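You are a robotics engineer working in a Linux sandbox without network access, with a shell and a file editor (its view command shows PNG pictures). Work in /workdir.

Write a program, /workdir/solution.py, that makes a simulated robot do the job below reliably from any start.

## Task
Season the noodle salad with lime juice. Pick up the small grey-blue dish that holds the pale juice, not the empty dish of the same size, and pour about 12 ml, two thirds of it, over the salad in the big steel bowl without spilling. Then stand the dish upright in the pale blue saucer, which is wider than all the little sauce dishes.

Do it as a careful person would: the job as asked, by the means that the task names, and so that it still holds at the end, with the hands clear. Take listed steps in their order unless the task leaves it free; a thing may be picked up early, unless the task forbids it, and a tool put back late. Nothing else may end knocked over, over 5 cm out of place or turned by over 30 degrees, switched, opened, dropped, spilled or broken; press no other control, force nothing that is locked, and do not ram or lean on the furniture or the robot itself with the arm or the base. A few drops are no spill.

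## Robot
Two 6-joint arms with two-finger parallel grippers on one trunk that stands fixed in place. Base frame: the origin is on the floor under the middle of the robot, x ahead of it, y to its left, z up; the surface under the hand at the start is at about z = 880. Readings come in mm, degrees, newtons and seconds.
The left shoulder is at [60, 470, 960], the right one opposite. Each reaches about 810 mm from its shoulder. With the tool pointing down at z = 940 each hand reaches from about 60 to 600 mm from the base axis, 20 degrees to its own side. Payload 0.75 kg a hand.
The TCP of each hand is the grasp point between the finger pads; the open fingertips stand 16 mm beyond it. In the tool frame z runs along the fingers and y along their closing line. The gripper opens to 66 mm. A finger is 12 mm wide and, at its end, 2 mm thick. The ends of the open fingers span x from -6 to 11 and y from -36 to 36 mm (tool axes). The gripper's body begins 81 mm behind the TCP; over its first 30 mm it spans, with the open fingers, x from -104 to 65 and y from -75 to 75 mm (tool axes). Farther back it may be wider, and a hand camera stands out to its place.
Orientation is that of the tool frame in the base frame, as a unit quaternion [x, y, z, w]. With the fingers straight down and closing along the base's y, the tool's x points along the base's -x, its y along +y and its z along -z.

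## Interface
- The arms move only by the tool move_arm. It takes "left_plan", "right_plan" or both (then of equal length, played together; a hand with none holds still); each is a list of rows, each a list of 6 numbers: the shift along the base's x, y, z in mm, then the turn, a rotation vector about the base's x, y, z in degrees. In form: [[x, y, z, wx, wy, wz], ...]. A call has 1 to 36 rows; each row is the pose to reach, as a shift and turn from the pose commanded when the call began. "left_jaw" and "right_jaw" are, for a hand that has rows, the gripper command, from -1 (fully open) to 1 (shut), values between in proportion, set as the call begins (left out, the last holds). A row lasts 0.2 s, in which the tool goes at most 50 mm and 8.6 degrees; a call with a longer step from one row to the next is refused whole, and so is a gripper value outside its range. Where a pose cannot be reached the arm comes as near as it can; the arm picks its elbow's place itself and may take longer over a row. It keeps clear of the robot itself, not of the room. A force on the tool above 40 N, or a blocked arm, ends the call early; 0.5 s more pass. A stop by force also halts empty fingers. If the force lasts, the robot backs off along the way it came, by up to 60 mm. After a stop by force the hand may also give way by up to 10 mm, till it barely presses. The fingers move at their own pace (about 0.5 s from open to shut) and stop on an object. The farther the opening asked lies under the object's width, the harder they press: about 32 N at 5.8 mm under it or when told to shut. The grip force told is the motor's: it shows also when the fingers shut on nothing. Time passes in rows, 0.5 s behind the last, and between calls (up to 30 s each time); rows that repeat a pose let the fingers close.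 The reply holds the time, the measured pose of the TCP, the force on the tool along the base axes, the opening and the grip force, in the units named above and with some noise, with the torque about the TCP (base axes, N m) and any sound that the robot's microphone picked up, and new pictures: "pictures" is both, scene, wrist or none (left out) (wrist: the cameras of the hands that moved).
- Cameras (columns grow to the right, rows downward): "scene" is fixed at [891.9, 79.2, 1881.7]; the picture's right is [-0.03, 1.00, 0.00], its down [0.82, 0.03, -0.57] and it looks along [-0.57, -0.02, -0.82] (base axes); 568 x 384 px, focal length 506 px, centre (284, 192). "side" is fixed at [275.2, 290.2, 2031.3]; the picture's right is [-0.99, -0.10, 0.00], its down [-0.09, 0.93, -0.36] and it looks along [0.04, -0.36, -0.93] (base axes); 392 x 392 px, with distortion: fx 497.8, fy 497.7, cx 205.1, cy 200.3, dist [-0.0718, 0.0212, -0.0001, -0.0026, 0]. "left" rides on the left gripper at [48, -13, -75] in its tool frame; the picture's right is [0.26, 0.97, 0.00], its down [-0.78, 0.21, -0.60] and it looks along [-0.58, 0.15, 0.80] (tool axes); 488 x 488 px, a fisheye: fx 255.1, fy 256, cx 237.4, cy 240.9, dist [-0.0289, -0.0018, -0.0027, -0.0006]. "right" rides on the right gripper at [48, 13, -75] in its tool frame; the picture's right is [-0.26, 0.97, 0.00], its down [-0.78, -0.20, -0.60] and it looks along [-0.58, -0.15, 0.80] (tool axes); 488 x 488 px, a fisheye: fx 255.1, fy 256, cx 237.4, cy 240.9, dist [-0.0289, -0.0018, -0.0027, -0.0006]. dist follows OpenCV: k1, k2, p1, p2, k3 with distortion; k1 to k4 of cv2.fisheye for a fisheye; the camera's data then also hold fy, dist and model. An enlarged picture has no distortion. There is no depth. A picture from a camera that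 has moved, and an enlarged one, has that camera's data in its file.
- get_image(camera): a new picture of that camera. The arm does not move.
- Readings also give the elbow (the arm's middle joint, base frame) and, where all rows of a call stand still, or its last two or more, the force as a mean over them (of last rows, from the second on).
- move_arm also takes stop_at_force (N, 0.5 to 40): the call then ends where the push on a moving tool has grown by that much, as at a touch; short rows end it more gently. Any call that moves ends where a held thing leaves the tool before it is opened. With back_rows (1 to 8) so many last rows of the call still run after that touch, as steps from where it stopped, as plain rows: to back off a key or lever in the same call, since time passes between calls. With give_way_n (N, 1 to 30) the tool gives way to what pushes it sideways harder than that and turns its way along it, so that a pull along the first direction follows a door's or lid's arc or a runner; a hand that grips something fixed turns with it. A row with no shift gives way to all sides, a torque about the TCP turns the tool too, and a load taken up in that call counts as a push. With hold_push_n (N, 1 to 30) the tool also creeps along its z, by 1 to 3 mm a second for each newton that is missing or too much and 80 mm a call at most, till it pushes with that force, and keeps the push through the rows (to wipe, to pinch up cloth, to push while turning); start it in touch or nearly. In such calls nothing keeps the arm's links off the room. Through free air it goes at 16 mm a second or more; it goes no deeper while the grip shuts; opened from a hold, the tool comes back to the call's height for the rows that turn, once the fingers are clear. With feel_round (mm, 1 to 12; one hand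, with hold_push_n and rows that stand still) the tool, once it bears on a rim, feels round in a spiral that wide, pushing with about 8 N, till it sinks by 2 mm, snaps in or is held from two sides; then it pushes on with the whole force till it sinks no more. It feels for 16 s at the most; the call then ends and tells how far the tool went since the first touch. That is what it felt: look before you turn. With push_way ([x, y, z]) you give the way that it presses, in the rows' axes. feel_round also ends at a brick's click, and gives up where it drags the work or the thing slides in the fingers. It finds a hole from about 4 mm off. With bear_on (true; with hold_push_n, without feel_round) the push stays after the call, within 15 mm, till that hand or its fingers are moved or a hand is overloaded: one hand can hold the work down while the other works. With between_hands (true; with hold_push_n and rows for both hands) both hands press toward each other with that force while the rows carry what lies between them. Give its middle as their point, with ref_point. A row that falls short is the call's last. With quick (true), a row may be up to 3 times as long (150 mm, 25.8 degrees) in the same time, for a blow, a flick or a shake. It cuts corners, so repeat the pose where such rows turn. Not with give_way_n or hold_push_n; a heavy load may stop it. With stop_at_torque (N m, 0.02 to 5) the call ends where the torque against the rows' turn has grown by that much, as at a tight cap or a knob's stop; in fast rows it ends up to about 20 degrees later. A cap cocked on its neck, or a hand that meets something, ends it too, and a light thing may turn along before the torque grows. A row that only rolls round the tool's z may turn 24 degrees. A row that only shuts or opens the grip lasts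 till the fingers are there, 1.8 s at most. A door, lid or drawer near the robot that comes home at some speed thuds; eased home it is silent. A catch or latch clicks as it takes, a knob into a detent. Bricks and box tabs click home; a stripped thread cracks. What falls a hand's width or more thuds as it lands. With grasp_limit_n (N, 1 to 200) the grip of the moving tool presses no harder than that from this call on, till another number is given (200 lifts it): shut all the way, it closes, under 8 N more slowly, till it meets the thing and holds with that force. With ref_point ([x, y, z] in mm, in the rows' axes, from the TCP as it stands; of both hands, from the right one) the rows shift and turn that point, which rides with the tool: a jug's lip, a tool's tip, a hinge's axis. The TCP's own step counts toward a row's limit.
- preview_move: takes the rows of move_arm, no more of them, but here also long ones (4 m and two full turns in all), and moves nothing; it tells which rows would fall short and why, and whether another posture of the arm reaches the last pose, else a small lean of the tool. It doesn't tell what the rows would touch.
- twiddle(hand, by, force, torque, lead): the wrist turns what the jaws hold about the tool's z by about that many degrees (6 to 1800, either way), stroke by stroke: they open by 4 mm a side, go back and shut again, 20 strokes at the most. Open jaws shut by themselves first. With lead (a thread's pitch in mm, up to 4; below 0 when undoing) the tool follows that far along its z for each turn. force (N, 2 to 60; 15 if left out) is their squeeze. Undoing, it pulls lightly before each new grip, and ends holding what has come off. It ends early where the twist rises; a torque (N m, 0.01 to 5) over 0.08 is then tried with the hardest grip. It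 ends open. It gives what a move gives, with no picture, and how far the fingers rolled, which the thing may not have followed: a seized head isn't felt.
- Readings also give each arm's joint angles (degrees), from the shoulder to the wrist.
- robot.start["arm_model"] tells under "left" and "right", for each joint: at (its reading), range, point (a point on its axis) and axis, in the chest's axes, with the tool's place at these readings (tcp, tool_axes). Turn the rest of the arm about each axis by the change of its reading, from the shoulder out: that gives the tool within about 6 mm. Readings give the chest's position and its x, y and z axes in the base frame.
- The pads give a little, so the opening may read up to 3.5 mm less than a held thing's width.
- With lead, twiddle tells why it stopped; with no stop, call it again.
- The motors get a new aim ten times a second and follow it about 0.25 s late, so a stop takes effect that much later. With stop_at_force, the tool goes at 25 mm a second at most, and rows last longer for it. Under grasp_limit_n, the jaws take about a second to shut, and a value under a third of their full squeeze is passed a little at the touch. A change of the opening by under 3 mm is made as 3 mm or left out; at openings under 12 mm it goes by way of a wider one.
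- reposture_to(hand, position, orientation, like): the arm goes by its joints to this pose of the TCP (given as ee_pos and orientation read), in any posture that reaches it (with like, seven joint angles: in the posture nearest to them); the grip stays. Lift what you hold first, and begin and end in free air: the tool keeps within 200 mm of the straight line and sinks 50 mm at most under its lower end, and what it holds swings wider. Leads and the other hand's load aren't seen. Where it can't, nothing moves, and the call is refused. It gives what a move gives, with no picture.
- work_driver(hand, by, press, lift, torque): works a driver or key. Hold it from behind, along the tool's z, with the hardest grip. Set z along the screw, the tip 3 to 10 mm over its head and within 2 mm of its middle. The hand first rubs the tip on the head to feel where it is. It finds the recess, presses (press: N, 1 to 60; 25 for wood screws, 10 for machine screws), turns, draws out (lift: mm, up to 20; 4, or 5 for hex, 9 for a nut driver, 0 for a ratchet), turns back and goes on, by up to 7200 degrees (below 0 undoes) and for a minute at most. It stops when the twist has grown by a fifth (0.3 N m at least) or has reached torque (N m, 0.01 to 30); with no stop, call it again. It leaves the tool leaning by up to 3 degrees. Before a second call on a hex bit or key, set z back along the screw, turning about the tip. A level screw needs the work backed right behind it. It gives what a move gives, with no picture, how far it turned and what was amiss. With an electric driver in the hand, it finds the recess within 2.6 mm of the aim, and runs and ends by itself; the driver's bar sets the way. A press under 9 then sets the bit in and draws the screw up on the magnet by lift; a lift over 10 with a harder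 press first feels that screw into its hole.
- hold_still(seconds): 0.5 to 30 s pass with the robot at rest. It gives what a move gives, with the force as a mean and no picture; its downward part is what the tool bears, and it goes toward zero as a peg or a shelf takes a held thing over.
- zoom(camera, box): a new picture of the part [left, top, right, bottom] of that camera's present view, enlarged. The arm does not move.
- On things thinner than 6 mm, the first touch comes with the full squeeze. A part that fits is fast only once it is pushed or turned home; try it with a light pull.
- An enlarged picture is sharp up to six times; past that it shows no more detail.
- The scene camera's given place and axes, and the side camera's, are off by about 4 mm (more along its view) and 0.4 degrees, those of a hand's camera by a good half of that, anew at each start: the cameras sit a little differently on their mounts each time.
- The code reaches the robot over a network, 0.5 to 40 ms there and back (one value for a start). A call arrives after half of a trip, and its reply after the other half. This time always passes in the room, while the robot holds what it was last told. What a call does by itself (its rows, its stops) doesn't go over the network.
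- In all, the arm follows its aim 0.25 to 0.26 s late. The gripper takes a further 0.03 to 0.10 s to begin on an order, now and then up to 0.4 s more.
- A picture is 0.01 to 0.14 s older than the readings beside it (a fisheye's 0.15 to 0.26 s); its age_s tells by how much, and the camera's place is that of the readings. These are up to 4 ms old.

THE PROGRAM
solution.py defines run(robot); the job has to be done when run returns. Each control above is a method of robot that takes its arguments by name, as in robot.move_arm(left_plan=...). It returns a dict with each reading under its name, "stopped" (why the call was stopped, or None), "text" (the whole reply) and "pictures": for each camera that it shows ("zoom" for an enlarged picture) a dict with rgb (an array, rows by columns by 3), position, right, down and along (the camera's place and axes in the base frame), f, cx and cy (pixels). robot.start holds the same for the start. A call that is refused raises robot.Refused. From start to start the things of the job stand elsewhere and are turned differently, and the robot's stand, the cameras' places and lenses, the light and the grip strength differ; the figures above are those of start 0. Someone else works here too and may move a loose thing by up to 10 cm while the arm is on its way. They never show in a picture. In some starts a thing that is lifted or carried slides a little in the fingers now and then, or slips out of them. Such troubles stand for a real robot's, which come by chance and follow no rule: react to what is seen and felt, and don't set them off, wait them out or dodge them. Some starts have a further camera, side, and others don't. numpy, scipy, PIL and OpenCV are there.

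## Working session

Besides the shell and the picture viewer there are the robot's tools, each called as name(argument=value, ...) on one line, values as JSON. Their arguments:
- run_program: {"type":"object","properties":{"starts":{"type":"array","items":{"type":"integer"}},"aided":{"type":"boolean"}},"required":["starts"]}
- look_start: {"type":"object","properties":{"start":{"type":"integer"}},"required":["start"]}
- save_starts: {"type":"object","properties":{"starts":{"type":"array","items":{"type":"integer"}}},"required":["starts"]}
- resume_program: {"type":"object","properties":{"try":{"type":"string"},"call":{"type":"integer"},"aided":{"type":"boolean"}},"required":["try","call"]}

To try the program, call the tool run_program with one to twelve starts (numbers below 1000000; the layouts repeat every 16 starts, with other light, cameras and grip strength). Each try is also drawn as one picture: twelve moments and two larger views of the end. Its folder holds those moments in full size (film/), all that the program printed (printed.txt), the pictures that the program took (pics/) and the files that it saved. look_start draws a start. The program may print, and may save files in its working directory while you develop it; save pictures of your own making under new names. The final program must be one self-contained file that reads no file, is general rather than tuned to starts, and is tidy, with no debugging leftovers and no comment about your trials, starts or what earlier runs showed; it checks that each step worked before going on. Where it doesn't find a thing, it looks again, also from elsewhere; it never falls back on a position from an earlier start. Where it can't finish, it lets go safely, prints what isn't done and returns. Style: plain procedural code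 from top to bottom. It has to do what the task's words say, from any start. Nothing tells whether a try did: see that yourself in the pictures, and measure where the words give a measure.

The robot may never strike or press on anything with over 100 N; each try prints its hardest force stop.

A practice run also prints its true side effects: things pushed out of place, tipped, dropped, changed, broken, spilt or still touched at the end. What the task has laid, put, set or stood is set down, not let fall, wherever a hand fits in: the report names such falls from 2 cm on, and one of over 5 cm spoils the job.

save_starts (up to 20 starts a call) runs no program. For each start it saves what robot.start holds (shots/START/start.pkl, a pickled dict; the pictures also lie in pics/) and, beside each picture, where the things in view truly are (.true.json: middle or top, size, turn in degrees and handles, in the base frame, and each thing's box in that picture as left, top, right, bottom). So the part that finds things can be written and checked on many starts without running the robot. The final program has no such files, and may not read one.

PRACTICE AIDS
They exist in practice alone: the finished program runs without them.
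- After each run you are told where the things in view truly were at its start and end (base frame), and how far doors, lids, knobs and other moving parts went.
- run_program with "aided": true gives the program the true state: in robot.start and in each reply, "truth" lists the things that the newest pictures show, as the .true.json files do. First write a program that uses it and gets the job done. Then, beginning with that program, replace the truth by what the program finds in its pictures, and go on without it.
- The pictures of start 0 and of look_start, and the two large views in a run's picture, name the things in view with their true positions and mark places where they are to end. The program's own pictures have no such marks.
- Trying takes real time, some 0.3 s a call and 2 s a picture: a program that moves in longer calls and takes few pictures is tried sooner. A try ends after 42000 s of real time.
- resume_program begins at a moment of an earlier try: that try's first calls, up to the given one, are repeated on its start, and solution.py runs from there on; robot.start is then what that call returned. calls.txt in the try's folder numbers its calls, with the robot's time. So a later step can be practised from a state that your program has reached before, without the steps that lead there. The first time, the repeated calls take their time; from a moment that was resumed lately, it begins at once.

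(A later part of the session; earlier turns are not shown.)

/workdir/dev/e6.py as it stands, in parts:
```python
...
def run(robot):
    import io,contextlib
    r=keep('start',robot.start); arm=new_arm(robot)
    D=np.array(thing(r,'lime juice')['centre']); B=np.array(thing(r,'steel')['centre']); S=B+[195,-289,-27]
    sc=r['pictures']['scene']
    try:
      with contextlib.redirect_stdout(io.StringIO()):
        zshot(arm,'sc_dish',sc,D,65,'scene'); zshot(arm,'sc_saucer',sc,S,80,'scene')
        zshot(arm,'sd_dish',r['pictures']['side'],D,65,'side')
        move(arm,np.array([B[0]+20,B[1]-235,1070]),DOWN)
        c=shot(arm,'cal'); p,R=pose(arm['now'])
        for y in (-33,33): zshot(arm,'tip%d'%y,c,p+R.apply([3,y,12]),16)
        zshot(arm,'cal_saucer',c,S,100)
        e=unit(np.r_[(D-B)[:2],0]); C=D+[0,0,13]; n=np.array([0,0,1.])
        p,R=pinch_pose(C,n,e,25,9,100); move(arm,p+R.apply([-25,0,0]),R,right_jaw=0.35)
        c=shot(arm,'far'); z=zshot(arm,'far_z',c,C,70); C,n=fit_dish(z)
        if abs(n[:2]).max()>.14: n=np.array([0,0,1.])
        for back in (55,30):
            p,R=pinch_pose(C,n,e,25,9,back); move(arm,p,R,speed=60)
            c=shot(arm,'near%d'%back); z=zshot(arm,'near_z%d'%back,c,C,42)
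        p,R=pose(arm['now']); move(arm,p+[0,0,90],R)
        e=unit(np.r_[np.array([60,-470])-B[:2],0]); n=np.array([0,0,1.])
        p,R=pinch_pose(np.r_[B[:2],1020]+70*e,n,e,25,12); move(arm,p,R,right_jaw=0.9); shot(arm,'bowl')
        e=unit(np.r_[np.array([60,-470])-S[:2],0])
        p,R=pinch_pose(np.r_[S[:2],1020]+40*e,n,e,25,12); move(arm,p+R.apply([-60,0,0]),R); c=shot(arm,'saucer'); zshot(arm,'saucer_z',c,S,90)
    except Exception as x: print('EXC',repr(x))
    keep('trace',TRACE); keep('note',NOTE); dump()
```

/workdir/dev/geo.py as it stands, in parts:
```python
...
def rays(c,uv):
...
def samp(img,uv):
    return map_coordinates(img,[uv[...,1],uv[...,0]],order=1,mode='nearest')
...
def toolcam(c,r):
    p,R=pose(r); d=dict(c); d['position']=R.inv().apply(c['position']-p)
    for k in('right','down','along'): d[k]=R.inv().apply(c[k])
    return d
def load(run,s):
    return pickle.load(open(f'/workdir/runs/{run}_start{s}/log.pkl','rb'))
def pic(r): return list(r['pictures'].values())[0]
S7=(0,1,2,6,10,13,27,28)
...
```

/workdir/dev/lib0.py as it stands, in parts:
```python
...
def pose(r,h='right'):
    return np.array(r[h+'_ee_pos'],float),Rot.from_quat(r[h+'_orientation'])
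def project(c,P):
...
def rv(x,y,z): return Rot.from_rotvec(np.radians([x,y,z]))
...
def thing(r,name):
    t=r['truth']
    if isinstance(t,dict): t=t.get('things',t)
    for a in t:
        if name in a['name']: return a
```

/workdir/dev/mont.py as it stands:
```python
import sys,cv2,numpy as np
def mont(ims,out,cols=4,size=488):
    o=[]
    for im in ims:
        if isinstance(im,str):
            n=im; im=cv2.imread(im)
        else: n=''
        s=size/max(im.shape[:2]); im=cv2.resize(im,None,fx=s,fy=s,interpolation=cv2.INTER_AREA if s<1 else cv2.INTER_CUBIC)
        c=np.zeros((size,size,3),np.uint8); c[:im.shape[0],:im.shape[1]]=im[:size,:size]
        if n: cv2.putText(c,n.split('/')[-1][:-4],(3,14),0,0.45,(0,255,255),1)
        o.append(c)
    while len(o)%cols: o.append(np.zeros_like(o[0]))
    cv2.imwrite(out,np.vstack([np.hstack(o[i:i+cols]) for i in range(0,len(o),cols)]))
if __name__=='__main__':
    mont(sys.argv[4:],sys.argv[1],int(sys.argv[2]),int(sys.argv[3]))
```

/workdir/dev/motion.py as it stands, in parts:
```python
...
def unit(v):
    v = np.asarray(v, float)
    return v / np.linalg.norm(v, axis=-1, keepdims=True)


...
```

View /workdir/dev/m.png

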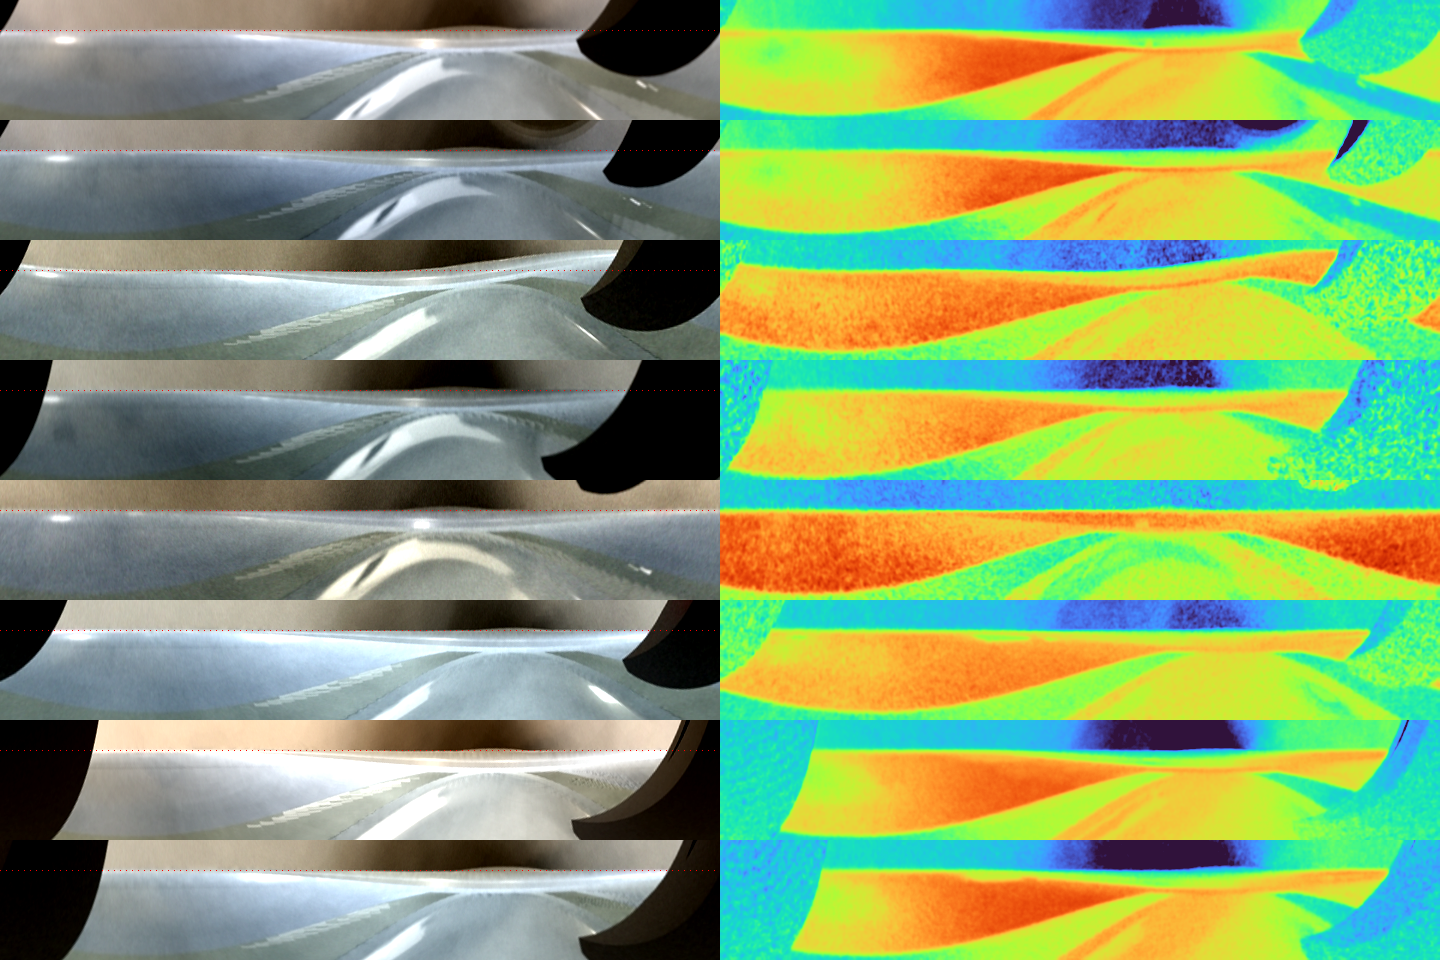

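```bash
cd /workdir/dev; cat > fit.py <<'E'
UP = np.array([0.0, 0.0, 1.0])
DISH = {"radius": 31.6, "lip": 1.4, "height": 25.6, "flare": 28}
SAUCER = {"radius": 45.6, "lip": 1.4, "height": 20.0, "flare": 45}
BOWL = {"radius": 137.0, "lip": 2.0, "height": 96.0, "flare": 40}
ROUND = np.linspace(0, 2 * np.pi, 120, endpoint=False)


def across(n):
    """Two unit vectors square to n and to each other."""
    u = unit(np.cross(n, np.eye(3)[np.argmin(np.abs(n[:2]))]))
    return u, np.cross(n, u)


def spokes(n):
    u, v = across(n)
    return np.cos(ROUND)[:, None] * u + np.sin(ROUND)[:, None] * v


def sample(image, uv):
    return map_coordinates(image, [uv[..., 1], uv[..., 0]], order=1, mode="nearest")


def tints(cam):
    """Log colour ratios of a picture and a mask of what is too dark or off its edge to use."""
    if "tints" not in cam:
        rgb = cv2.GaussianBlur(cam["rgb"].astype(np.float32), (0, 0), 1.0)
        red, green, blue = np.log(rgb + 6).transpose(2, 0, 1)
        bright = rgb.max(2)
        dark = (bright < 0.42 * np.percentile(bright, 85)).astype(np.uint8)
        dark[:2] = dark[-2:] = dark[:, :2] = dark[:, -2:] = 1
        cam["tints"] = {"blue": blue - red, "green": green - blue, "light": green,
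                        "dark": cv2.dilate(dark, np.ones((5, 5))).astype(np.float32)}
    return cam["tints"]


def seek_edges(cam, points, tint, reach, margin=0.0):
    """Along a closed curve, the nearest place where a tint falls outward: pixels, normals, px per mm, strength."""
    uv = project(cam, points)
    along = np.roll(uv, -1, 0) - np.roll(uv, 1, 0)
    normal = unit(np.c_[along[:, 1], -along[:, 0]])
    normal *= np.sign(np.sum((uv - uv.mean(0)) * normal))
    side = unit(np.cross(points - cam["position"], np.roll(points, -1, 0) - np.roll(points, 1, 0)))
    scale = np.abs(np.sum((project(cam, points + side) - uv) * normal, 1))
    step = max(reach / 24, 0.25 / np.median(scale))
    offsets = np.arange(-32, 33) * step
    grid = uv[:, None] + ((offsets + margin) * scale[:, None])[..., None] * normal[:, None]
    profile = gaussian_filter1d(sample(tints(cam)[tint], grid), 1.0, axis=0, mode="wrap")
    fall = -gaussian_filter1d(profile, 3, axis=1, order=1) * 7.5
    fall[sample(tints(cam)["dark"], grid) > 0.1] = 0
    best = np.clip((np.minimum(fall, 0.2 + 0.02 * fall) * np.exp(-0.5 * (offsets / reach) ** 2)).argmax(1), 1, 63)
    rows = np.arange(len(points))
    before, peak, after = fall[rows, best - 1], fall[rows, best], fall[rows, best + 1]
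    fine = np.clip(0.5 * (before - after) / np.minimum(before - 2 * peak + after, -1e-9), -1, 1)
    found = uv + ((offsets[best] + fine * step) * scale)[:, None] * normal
    return found, normal, scale, np.where((before > 0) & (after > 0), peak, 0)


def misses(cam, points, edges):
    found, normal, scale, _ = edges
    return np.sum((project(cam, points) - found) * normal, 1) / scale


def fit_rim(cam, shape, centre, axis, reaches, stiff=0.3):
    """Fit a vessel's rim to a picture: centre, axis, and the share of the rim in view that agrees."""
    prior, (u, v) = axis, across(axis)
    ring = spokes(prior)

    def rim(x):
        n = unit(prior + np.radians(x[3]) * u + np.radians(x[4]) * v)
        return x[:3] + shape["radius"] * unit(ring - np.outer(ring @ n, n)), n

    x = np.r_[centre, 0.0, 0.0]
    for reach in reaches:
        points, n = rim(x)
        edges = seek_edges(cam, points, "blue", reach, shape["lip"])
        sight = cam["position"] - points
        clear = np.sum(sight * ring, 1) < np.tan(np.radians(shape["flare"])) * (sight @ n)
        seen = sample(tints(cam)["dark"], project(cam, points)) < 0.1
        weight = np.clip(edges[3] / 0.06, 0, 1) * np.where(clear, 1, 0.15) * seen
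        spread = max(reach / 6, 0.15)
        for _ in range(3):
            trust = weight / (1 + (misses(cam, rim(x)[0], edges) / (3 * spread if _ == 0 else spread)) ** 2)
            x = least_squares(lambda x: np.r_[np.sqrt(trust) * misses(cam, rim(x)[0], edges) / spread,
                                              stiff * x[3:], 0.02 * (x[:3] - centre)], x, max_nfev=4).x
    points, n = rim(x)
    agree = (np.abs(misses(cam, points, edges)) < 2.5 * spread) & (edges[3] > 0.02)
    return x[:3], n, np.sum(agree & clear & seen) / max(np.sum(clear & seen), 45)
E
cat > v8.py <<'E'
from geo import *
exec(open('motion.py').read()); exec(open('fit.py').read())
def first(c):
    t=tints(c); br=t['blue']
    m=((br>np.percentile(br,50)+0.10)&(t['dark']==0)).astype(np.uint8); _,lab,st,ce=cv2.connectedComponentsWithStats(cv2.morphologyEx(m,cv2.MORPH_CLOSE,np.ones((15,15))))
    k=1+st[1:,4].argmax(); v=rays(c,st[k,:2]+st[k,2:4]/2)[0]; return c['position']+v*(906-c['position'][2])/v[2]
def free_juice(c,C,n,p=(26.,8.5)):
    p=np.array(p); sp=spokes(n)
    for reach in (3,2,1,.6):
        f=lambda p:C-n*p[1]+p[0]*sp
        P=f(p); e=seek_edges(c,P,'green',reach); v=c['position']-P; top=P+v*(p[1]/(v@n))[:,None]
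        w=(np.linalg.norm(top-C,axis=1)<29.3)*np.clip(e[3]/.03,0,1)
        s=least_squares(lambda p:w*misses(c,f(p),e),p,loss='cauchy',f_scale=.15); p=s.x
    return p,np.sum((w>.5)&(abs(s.fun)<.3))
if __name__=='__main__':
  for s in S7:
    L=dict(load('007',s)); print(s)
    for t in ('sc_dish','sd_dish','far_z','near_z55','near_z30'):
        c=pic(L[t]); t0=time.time()
        if t[0]=='s': C,n,q=fit_rim(c,DISH,first(c),UP,(6,3,1.5,.8),stiff=3)
        elif t=='far_z': C,n,q=fit_rim(c,DISH,first(c),UP,(6,3,1.5,.8))
        else: C,n,q=fit_rim(c,DISH,C,n,(6,3,1.5,.8))
        print('   ',t,C.round(1),np.degrees(n[:2]).round(1),round(q,2),'obl',round(np.degrees(np.arccos(unit(c['position']-C)@n))),'juice',*free_juice(c,C,n),round(time.time()-t0,2))
E
python3 v8.py
```

```text
0
    sc_dish [ 345.9 -202.7  912.1] [ 0.1 -0.3] 0.95 obl 32 juice [26.65  7.52] 82 0.05
    sd_dish [ 338.8 -203.4  927.2] [ 0.  -0.1] 0.92 obl 24 juice [26.61  7.48] 98 0.04
    far_z [ 334.8 -225.   897.2] [-0.5  4.4] 1.0 obl 30 juice [26.32  7.88] 83 0.05
    near_z55 [ 335.9 -219.3  897.5] [-0.8  4. ] 0.93 obl 37 juice [26.73  8.11] 77 0.05
    near_z30 [ 335.3 -216.3  897.9] [-1.  4.] 0.96 obl 41 juice [26.78  8.18] 59 0.05
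1
    sc_dish [ 323.9 -225.3  917.4] [0.1 0.6] 1.0 obl 14 juice [26.53  7.27] 120 0.05
    sd_dish [ 343.8 -214.4  919. ] [0.  0.2] 0.73 obl 20 juice [26.57  7.58] 120 0.04
    far_z [ 330.2 -222.5  906.8] [-2.7  0. ] 0.98 obl 30 juice [26.37  7.75] 92 0.05
    near_z55 [ 329.3 -220.7  906.2] [-2.2  0.1] 0.94 obl 36 juice [26.73  7.99] 89 0.05
    near_z30 [ 328.7 -220.7  905.7] [-2.1  0.1] 0.95 obl 39 juice [26.74  7.99] 67 0.05
2
    sc_dish [ 406.8 -145.1  924.7] [ 0.3 -0.1] 1.0 obl 34 juice [26.58  7.66] 81 0.05
    sd_dish [ 409.7 -136.3  922.4] [ 0.1 -0.3] 1.0 obl 21 juice [26.52  7.44] 120 0.05
    far_z [ 399.4 -137.8  921.8] [ 1.7 -5. ] 0.92 obl 32 juice [26.53  7.72] 99 0.05
    near_z55 [ 400.7 -141.5  918.3] [ 1.9 -4.8] 0.89 obl 35 juice [26.7  7.9] 73 0.05
    near_z30 [ 400.7 -143.5  916.3] [ 2.  -4.7] 0.92 obl 37 juice [26.7   7.88] 71 0.05
6
    sc_dish [ 328.7 -320.   909.7] [0.4 0.1] 0.98 obl 48 juice [26.63  8.05] 67 0.05
    sd_dish [ 324.4 -327.5  922.6] [-0.  -0.3] 1.0 obl 22 juice [26.59  7.31] 110 0.05
    far_z [ 318.4 -335.4  912.3] [ 1.7 -1.3] 0.88 obl 31 juice [26.4   7.78] 82 0.05
    near_z55 [ 319.4 -335.7  910.3] [ 2.1 -1.4] 0.81 obl 36 juice [26.74  8.02] 77 0.05
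    near_z30 [ 320.6 -335.9  909.9] [ 2.2 -1.3] 0.83 obl 39 juice [26.73  7.93] 66 0.05
10
    sc_dish [290.4 -19.  931.1] [ 0. -0.] 0.01 obl 45 juice [23.78  8.3 ] 0 0.05
    sd_dish [290.5 -71.2 916.7] [ 0.5 -0.2] 0.92 obl 25 juice [26.58  7.79] 95 0.04
    far_z [286.1 -85.  905.9] [-4.2  1.2] 0.93 obl 30 juice [26.47  7.73] 106 0.05
    near_z55 [283.7 -80.1 906.7] [-3.8  1.2] 0.96 obl 38 juice [26.69  7.83] 88 0.05
    near_z30 [282.9 -79.5 906. ] [-3.8  0.9] 0.92 obl 39 juice [26.72  7.83] 80 0.05
13
    sc_dish [ 441.  -107.1  919. ] [-0.   0.2] 1.0 obl 39 juice [26.6  7.8] 75 0.05
    sd_dish [ 434.1 -120.8  920.1] [0.2 0.3] 1.0 obl 6 juice [26.6  7.7] 120 0.05
    far_z [ 436.3 -113.6  906.5] [ 1.2 -1.4] 0.92 obl 31 juice [26.48  7.56] 104 0.05
    near_z55 [ 436.8 -114.   905.3] [ 1.  -1.4] 0.88 obl 37 juice [26.66  7.76] 74 0.05
    near_z30 [ 437.2 -114.6  904.7] [ 1.  -1.3] 0.94 obl 39 juice [26.66  7.77] 67 0.05
27
    sc_dish [ 486.2 -275.4  915.1] [0.3 0.3] 1.0 obl 50 juice [26.58  7.88] 67 0.05
    sd_dish [ 483.  -286.6  925. ] [0.8 0. ] 1.0 obl 21 juice [26.53  7.43] 120 0.05
    far_z [ 479.4 -293.9  905.9] [1.6 0.7] 0.96 obl 31 juice [26.58  7.73] 100 0.05
    near_z55 [ 480.1 -293.   904. ] [1.7 0.9] 0.91 obl 39 juice [26.8   7.98] 59 0.05
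    near_z30 [ 480.  -292.5  903.8] [1.7 0.8] 0.85 obl 38 juice [26.73  7.88] 67 0.05
28
    sc_dish [ 470.3 -139.4  916.5] [0.1 0. ] 1.0 obl 41 juice [26.68  7.73] 73 0.05
    sd_dish [ 459.5 -139.9  928. ] [ 0.6 -0.2] 1.0 obl 14 juice [26.6   7.26] 120 0.05
    far_z [ 460.  -144.4  921.5] [ 1.8 -2. ] 1.0 obl 31 juice [26.43  7.65] 105 0.05
    near_z55 [ 461.7 -144.7  918.9] [ 1.9 -2.2] 0.9 obl 38 juice [26.69  7.89] 64 0.05
    near_z30 [ 462.3 -145.2  917.9] [ 2.  -2.4] 0.91 obl 39 juice [26.72  7.9 ] 64 0.05
```

```bash
cd /workdir
cd dev; sed -i 's/"radius": 31.6, "lip": 1.4, "height": 25.6/"radius": 31.8, "lip": 1.4, "height": 25.7/' fit.py; cat > v9.py <<'E'
from v8 import *
import matplotlib; matplotlib.use('Agg'); import matplotlib.pyplot as plt
L=load('005',0); Ct=np.array([3.2,26.4,14.1]); nt=unit([.02,.42,-.907])
fig,ax=plt.subplots(figsize=(11,7)); o=[]
for i,(tag,r) in enumerate(L):
    if tag[0]!='t': continue
    p,R=pose(r); T=thing(r,'lime juice'); c=pic(L[i+2][1]); cw=pic(L[i+1][1])
    n=rv(3,1.6,0).apply(R.apply(nt)); C=np.array(T['centre'])+12.3*n
    if tag=='t0' and 'off' not in globals():
        m=(tints(c)['blue']>0.0).astype(np.uint8); _,lab,st,ce=cv2.connectedComponentsWithStats(cv2.morphologyEx(m,cv2.MORPH_OPEN,np.ones((9,9)))); k=1+st[1:,4].argmax()
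        off=np.array([0,6,10.])
    C0=C; C,n,q=fit_rim(c,DISH,C+off,n,(8,6,3,1.5,.8),stiff=.3); off=C-C0
    Cw,nw,qw=fit_rim(cw,DISH,p+R.apply(Ct),R.apply(nt),(3,1.5,.8))
    line=f"{tag} true {T['tilt']} side tilt {np.degrees(np.arccos(n[2])):.1f} q {q:.2f} | wrist {R.inv().apply(Cw-p).round(1)} {R.inv().apply(nw).round(3)} {qw:.2f}"
    g=tints(c)['green']; m=(g>0.10).astype(np.uint8); inside=np.zeros_like(m); cv2.fillPoly(inside,[project(c,C+31*spokes(n)).astype(np.int32)],1)
    m=cv2.morphologyEx(m*inside,cv2.MORPH_OPEN,np.ones((7,7))); cs=cv2.findContours(m,cv2.RETR_EXTERNAL,cv2.CHAIN_APPROX_NONE)[0]
    im=c['rgb'][...,::-1].copy()
    for u in project(c,C+33.2*spokes(n)): cv2.circle(im,tuple(u.round().astype(int)),1,(255,0,0),-1)
    if cs and cv2.contourArea(max(cs,key=cv2.contourArea))>3000:
        k=max(cs,key=cv2.contourArea)[:,0].astype(float); k=k[samp(cv2.dilate(tints(c)['dark'],np.ones((7,7))),k)<.1]; v=rays(c,k)
        best=None
        for h in np.arange(-25,0,.1):
            X=c['position']+v*((C[2]+h-c['position'][2])/v[:,2])[:,None]-C; d=-X@n; rr=np.linalg.norm(X+d[:,None]*n,axis=1)
            s=(d<10.5)&(d>2)
            if s.sum()>25:
                e=np.mean(np.minimum(abs(rr[s]-(26.75-(d[s]-7.7)*.46)),2))
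                if best is None or e<best[0]: best=(e,h,rr,d)
        if best:
            ax.plot(best[2],-best[3],'.',ms=3,label=f"{tag} {T['tilt']}"); line+=f' h {best[1]:.1f} e {best[0]:.2f}'
        o.append(im)
    else: line+=f' clear {free_juice(c,C,n)}'
    print(line)
ax.set_aspect('equal'); ax.grid(); ax.legend(); fig.savefig('p.png',dpi=80)
E
python3 v9.py
```

```text
Traceback (most recent call last):
  File "/workdir/dev/v9.py", line 2, in <module>
    import matplotlib; matplotlib.use('Agg'); import matplotlib.pyplot as plt
    ^^^^^^^^^^^^^^^^^
ModuleNotFoundError: No module named 'matplotlib'
```

View /workdir/dev/p.png

```text
The path /workdir/dev/p.png does not exist. Please provide a valid path.
```

```bash
cd /workdir/dev; python3 - <<'E'
s=open('v9.py').read()
s=s.replace("import matplotlib; matplotlib.use('Agg'); import matplotlib.pyplot as plt\n","")
s=s.replace("fig,ax=plt.subplots(figsize=(11,7)); o=[]","""o=[]; pl=np.full((700,900,3),255,np.uint8); cols=[(0,0,0),(255,0,0),(0,160,0),(0,0,255),(200,0,200),(0,180,220),(200,200,0),(120,120,120),(0,90,180),(90,0,0)]
for k in range(0,36,5): cv2.line(pl,(k*25,0),(k*25,700),(200,200,200)); cv2.line(pl,(0,50+k*25),(900,50+k*25),(200,200,200)); cv2.putText(pl,str(k),(k*25,12),0,.4,0); cv2.putText(pl,str(k),(0,48+k*25),0,.4,0)""")
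s=s.replace("""ax.plot(best[2],-best[3],'.',ms=3,label=f"{tag} {T['tilt']}");""","""[cv2.circle(pl,(int(a*25),int(50+b*25)),2,cols[len(o)],-1) for a,b in zip(best[2],best[3])]; cv2.putText(pl,tag,(40,60+20*len(o)),0,.6,cols[len(o)],2);""")
s=s.replace("ax.set_aspect('equal'); ax.grid(); ax.legend(); fig.savefig('p.png',dpi=80)","cv2.imwrite('p.png',pl)")
open('v9.py','w').write(s)
E
python3 v9.py
```

```text
t0 true 3 side tilt 1.7 q 0.65 | wrist [ 3.3 26.2 16.4] [ 0.01  0.45 -0.89] 0.86 clear (array([26.68,  7.25]), np.int64(78))
t12 true 10 side tilt 11.1 q 0.48 | wrist [ 3.1 26.6 17.2] [ 0.02  0.45 -0.89] 0.74 h -10.1 e 0.71
t18 true 16 side tilt 15.7 q 0.58 | wrist [ 3.2 26.6 17.4] [ 0.02  0.44 -0.9 ] 0.75 h -10.6 e 0.80
t0 true 6 side tilt 4.3 q 0.57 | wrist [ 3.2 26.4 17.2] [-0.04  0.43 -0.9 ] 0.83 clear (array([25.76,  9.56]), np.int64(47))
t24 true 19 side tilt 17.9 q 0.61 | wrist [ 3.6 26.8 15. ] [-0.01  0.48 -0.88] 0.54 h -11.0 e 0.72
t0 true 5 side tilt 4.9 q 0.55 | wrist [ 3.3 26.7 17.1] [-0.05  0.43 -0.9 ] 0.83 clear (array([27.33,  5.02]), np.int64(66))
t30 true 24 side tilt 23.1 q 0.71 | wrist [ 2.7 27.9 20.7] [-0.02  0.42 -0.91] 0.64 h -11.8 e 0.83
t0 true 5 side tilt 4.1 q 0.67 | wrist [ 3.4 26.1 17.2] [-0.04  0.44 -0.9 ] 0.84 clear (array([26.47,  6.4 ]), np.int64(62))
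t36 true 30 side tilt 29.6 q 0.84 | wrist [ 3.4 27.3 14.3] [ 0.01  0.47 -0.88] 0.53 h -12.6 e 1.46
t0 true 6 side tilt 5.6 q 0.67 | wrist [ 3.7 26.4 16.9] [-0.05  0.45 -0.89] 0.88 h -6.5 e 1.44
t42 true 36 side tilt 35.5 q 0.84 | wrist [ 4.1 24.6 11.2] [-0.11  0.47 -0.88] 0.71 h -18.7 e 0.70
t0 true 6 side tilt 6.5 q 0.68 | wrist [ 3.  26.8 17. ] [-0.05  0.45 -0.89] 0.86 h -6.4 e 1.47
t50 true 44 side tilt 42.9 q 0.88 | wrist [ 2.4 26.6 18.5] [-0.04  0.45 -0.89] 0.66 h -21.7 e 0.69
t0 true 6 side tilt 5.7 q 0.69 | wrist [ 3.3 26.7 17.4] [-0.05  0.43 -0.9 ] 0.82 h -6.2 e 1.59
```

View /workdir/dev/p.png

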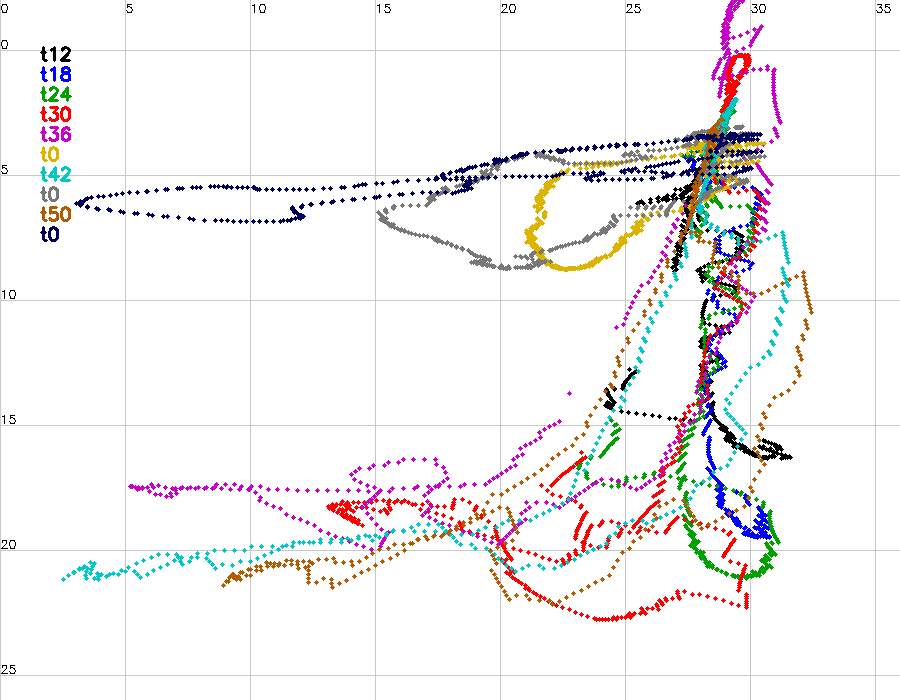

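```bash
cd /workdir
cd dev; cat > cal.py <<'E'
TIP = np.array([7.5, 33.0, 16.0])


def find_tip(cam, side):
    """Where the front inner corner of an open finger appears on the plane of the tips (camera in tool axes)."""
    grain = 0.2
    x, y = np.meshgrid(np.arange(-18, 18, grain) + TIP[0], side * (np.arange(-16, 16, grain) + TIP[1]), indexing="ij")
    uv = project(cam, np.c_[x.ravel(), y.ravel(), np.full(x.size, TIP[2])]).reshape(*x.shape, 2)
    patch = sample(cam["rgb"].max(2).astype(np.float32), uv)
    dark, light = np.percentile(patch, [10, 70])
    patch = np.clip((patch - dark) / max(light - dark, 30), 0.2, 0.6)
    a, b = np.meshgrid(np.arange(-30, 16) * grain, np.arange(-15, 31) * grain, indexing="ij")
    corner = 1 - ((b >= 0) & (a <= -0.25 * np.maximum(b - 2, 0))).astype(np.float32)
    match = cv2.matchTemplate(patch.astype(np.float32), corner, cv2.TM_CCOEFF_NORMED)
    i, j = np.unravel_index(match.argmax(), match.shape)
    return np.array([x[i + 30, j + 15] + grain / 2, y[i + 30, j + 15] - side * grain / 2, TIP[2]]), match[i, j]
E
cat > v10.py <<'E'
from v8 import *
exec(open('cal.py').read())
for s in S7:
    L=dict(load('007',s))
    print(s,[find_tip(toolcam(pic(L[t]),L[t]['state']),k) for t,k in(('tip-33',-1),('tip33',1))],[find_tip(toolcam(pic(L['cal']),L['cal']['state']),k)[0] for k in(-1,1)])
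L=load('004',0); C,n=np.array([3.2,26.4,14.1]),unit([.02,.42,-.907])
for tag,r in L:
    if tag=='m': last=r
    if tag=='zv':
        c=toolcam(pic(r),last); C,n,q=fit_rim(c,DISH,C,n,(4,2,1,.7)); print(last['time_s'],C,n.round(3)*100,round(q,2),last['right_grip_width'])
E
python3 v10.py
```

```text
0 [(array([  7. , -34.3,  16. ]), np.float32(0.9892665)), (array([ 7. , 32.9, 16. ]), np.float32(0.97740215))] [array([  7. , -34.7,  16. ]), array([ 7. , 32.9, 16. ])]
1 [(array([  6.2, -32.5,  16. ]), np.float32(0.9981145)), (array([ 6. , 33.3, 16. ]), np.float32(0.97066766))] [array([  6.2, -32.9,  16. ]), array([ 6.2, 33.1, 16. ])]
2 [(array([  9.6, -35.3,  16. ]), np.float32(0.9953944)), (array([ 9.6, 30.1, 16. ]), np.float32(0.9814627))] [array([  9.8, -35.7,  16. ]), array([ 9.6, 29.9, 16. ])]
6 [(array([  6.4, -35.9,  16. ]), np.float32(0.98834985)), (array([ 6.4, 31.9, 16. ]), np.float32(0.9751545))] [array([  6.2, -36.3,  16. ]), array([ 6.4, 31.9, 16. ])]
10 [(array([  4.2, -34.9,  16. ]), np.float32(0.98941463)), (array([ 4.4, 31.9, 16. ]), np.float32(0.9683328))] [array([  4.2, -35.3,  16. ]), array([ 4.2, 31.9, 16. ])]
13 [(array([  6.8, -31.3,  16. ]), np.float32(0.9963597)), (array([ 6.4, 30.9, 16. ]), np.float32(0.96674544))] [array([  7. , -31.5,  16. ]), array([ 6.6, 30.7, 16. ])]
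27 [(array([  8.2, -34.1,  16. ]), np.float32(0.9975084)), (array([ 8.2, 31.9, 16. ]), np.float32(0.9760567))] [array([  8.4, -34.1,  16. ]), array([ 8.2, 31.9, 16. ])]
28 [(array([  8.8, -33.3,  16. ]), np.float32(0.98799056)), (array([ 9.2, 36.9, 16. ]), np.float32(0.98503286))] [array([  8.8, -33.5,  16. ]), array([ 9.2, 36.9, 16. ])]
15.8 [-0.47 28.31 14.39] [ -0.7  42.4 -90.6] 1.0 21.1
18.7 [ 3.05 26.39 14.96] [  1.9  43.1 -90.2] 0.91 3.9
20.6 [ 3.03 26.41 15.14] [  1.9  43.4 -90.1] 0.9 3.6
22.4 [ 2.95 26.38 14.88] [  1.4  42.7 -90.4] 0.9 3.4
24.3 [ 2.69 26.39 15.02] [  1.1  43.1 -90.2] 0.89 3.1
26.0 [ 2.9  26.44 15.07] [  1.   43.3 -90.1] 0.94 3.1
27.7 [ 2.92 26.55 14.84] [  1.   43.3 -90.1] 0.95 3.1
30.4 [ 2.82 26.77 16.66] [  0.8  45.3 -89.1] 0.92 3.1
34.5 [ 2.83 27.59 13.65] [ -0.5  53.1 -84.8] 0.59 3.1
```

```bash
cd /workdir
cd dev; cat > v11.py <<'E'
from v8 import *
exec(open('cal.py').read())
def calib(L):
    c=toolcam(pic(L['cal']),L['cal']['state']); a,b=find_tip(c,-1)[0],find_tip(c,1)[0]; k=66.2/(b[1]-a[1])
    return TIP*[1,0,1]-k*((a+b)/2-c['position'])-c['position']
def draw(c,shape,C,n,crop=None):
    im=c['rgb'][...,::-1].copy()
    for u in project(c,C+(shape['radius']+shape['lip'])*spokes(n))[::2]: cv2.circle(im,tuple(u.round().astype(int).tolist()),1,(0,255,0),-1)
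    return im
if __name__=='__main__':
  o=[]
  for s in S7:
    L=dict(load('007',s)); off=calib(L); B=np.array(thing(L['start'],'steel')['centre'])+[0,0,47]; S=B+[195,-289,-76]
    line=f'{s} {off.round(1)}'
    for t,shape,P,re in (('bowl',BOWL,B,(14,10,6,3,2,1.2)),('saucer_z',SAUCER,S,(14,10,6,3,1.5,.8))):
        c=dict(pic(L[t])); c['position']=c['position']+pose(L[t]['state'])[1].apply(off)
        C,n,q=fit_rim(c,shape,P,UP,re); line+=f' | {t} {(C-P).round(1)} {np.degrees(n[:2]).round(1)} {q:.2f}'
        if t=='bowl': o.append(draw(c,shape,C,n))
    print(line)
  mont(o,'m.png',4,440)
E
python3 v11.py
```

```text
0 [-0.3  0.6  1.9] | bowl [ 3.9  0.9 -6. ] [-2.4  4. ] 0.55 | saucer_z [-2.1 -7.7 -6.5] [-0.1  3.2] 0.78
1 [ 1.4 -0.1 -0.3] | bowl [-4.3  4.9  0.8] [-1.5  1. ] 0.49 | saucer_z [-2.2 -0.8  1.9] [-1.8 -0.2] 0.78
2 [-1.9  3.  -0.8] | bowl [-0.4 -0.9  1.8] [ 2.3 -2.6] 0.46 | saucer_z [ 3.   4.9 13.2] [-0.  -7.6] 0.78
6 [-0.   1.8  2.7] | bowl [ 5.5 -8.7 -2.8] [2.7 0.9] 0.52 | saucer_z [-2.7 -2.4 -1.7] [ 1.5 -2.6] 0.89
10 [2.7 1.5 1.4] | bowl [-7.   8.9 -0.4] [-3.5  1.6] 0.54 | saucer_z [-2.6 -2.1 -1.3] [-3.6  0.9] 0.90
13 [ 3.3  1.3 -5.9] | bowl [ 1.2 -2.5 -2.1] [1.7 0. ] 0.61 | saucer_z [-1.1 -0.8  3.3] [ 0.5 -2.8] 0.84
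27 [-0.7  1.1 -0.3] | bowl [ 5.3 -5.9 -8.3] [0.3 2. ] 0.61 | saucer_z [-2.5 -4.2 -3.3] [ 0.7 -0.3] 0.86
28 [-3.8 -2.4  5.4] | bowl [ 2.9 -8.2 -7.3] [1.7 0.3] 0.49 | saucer_z [-2.9 -2.4  1.5] [ 1.7 -3. ] 0.74
```

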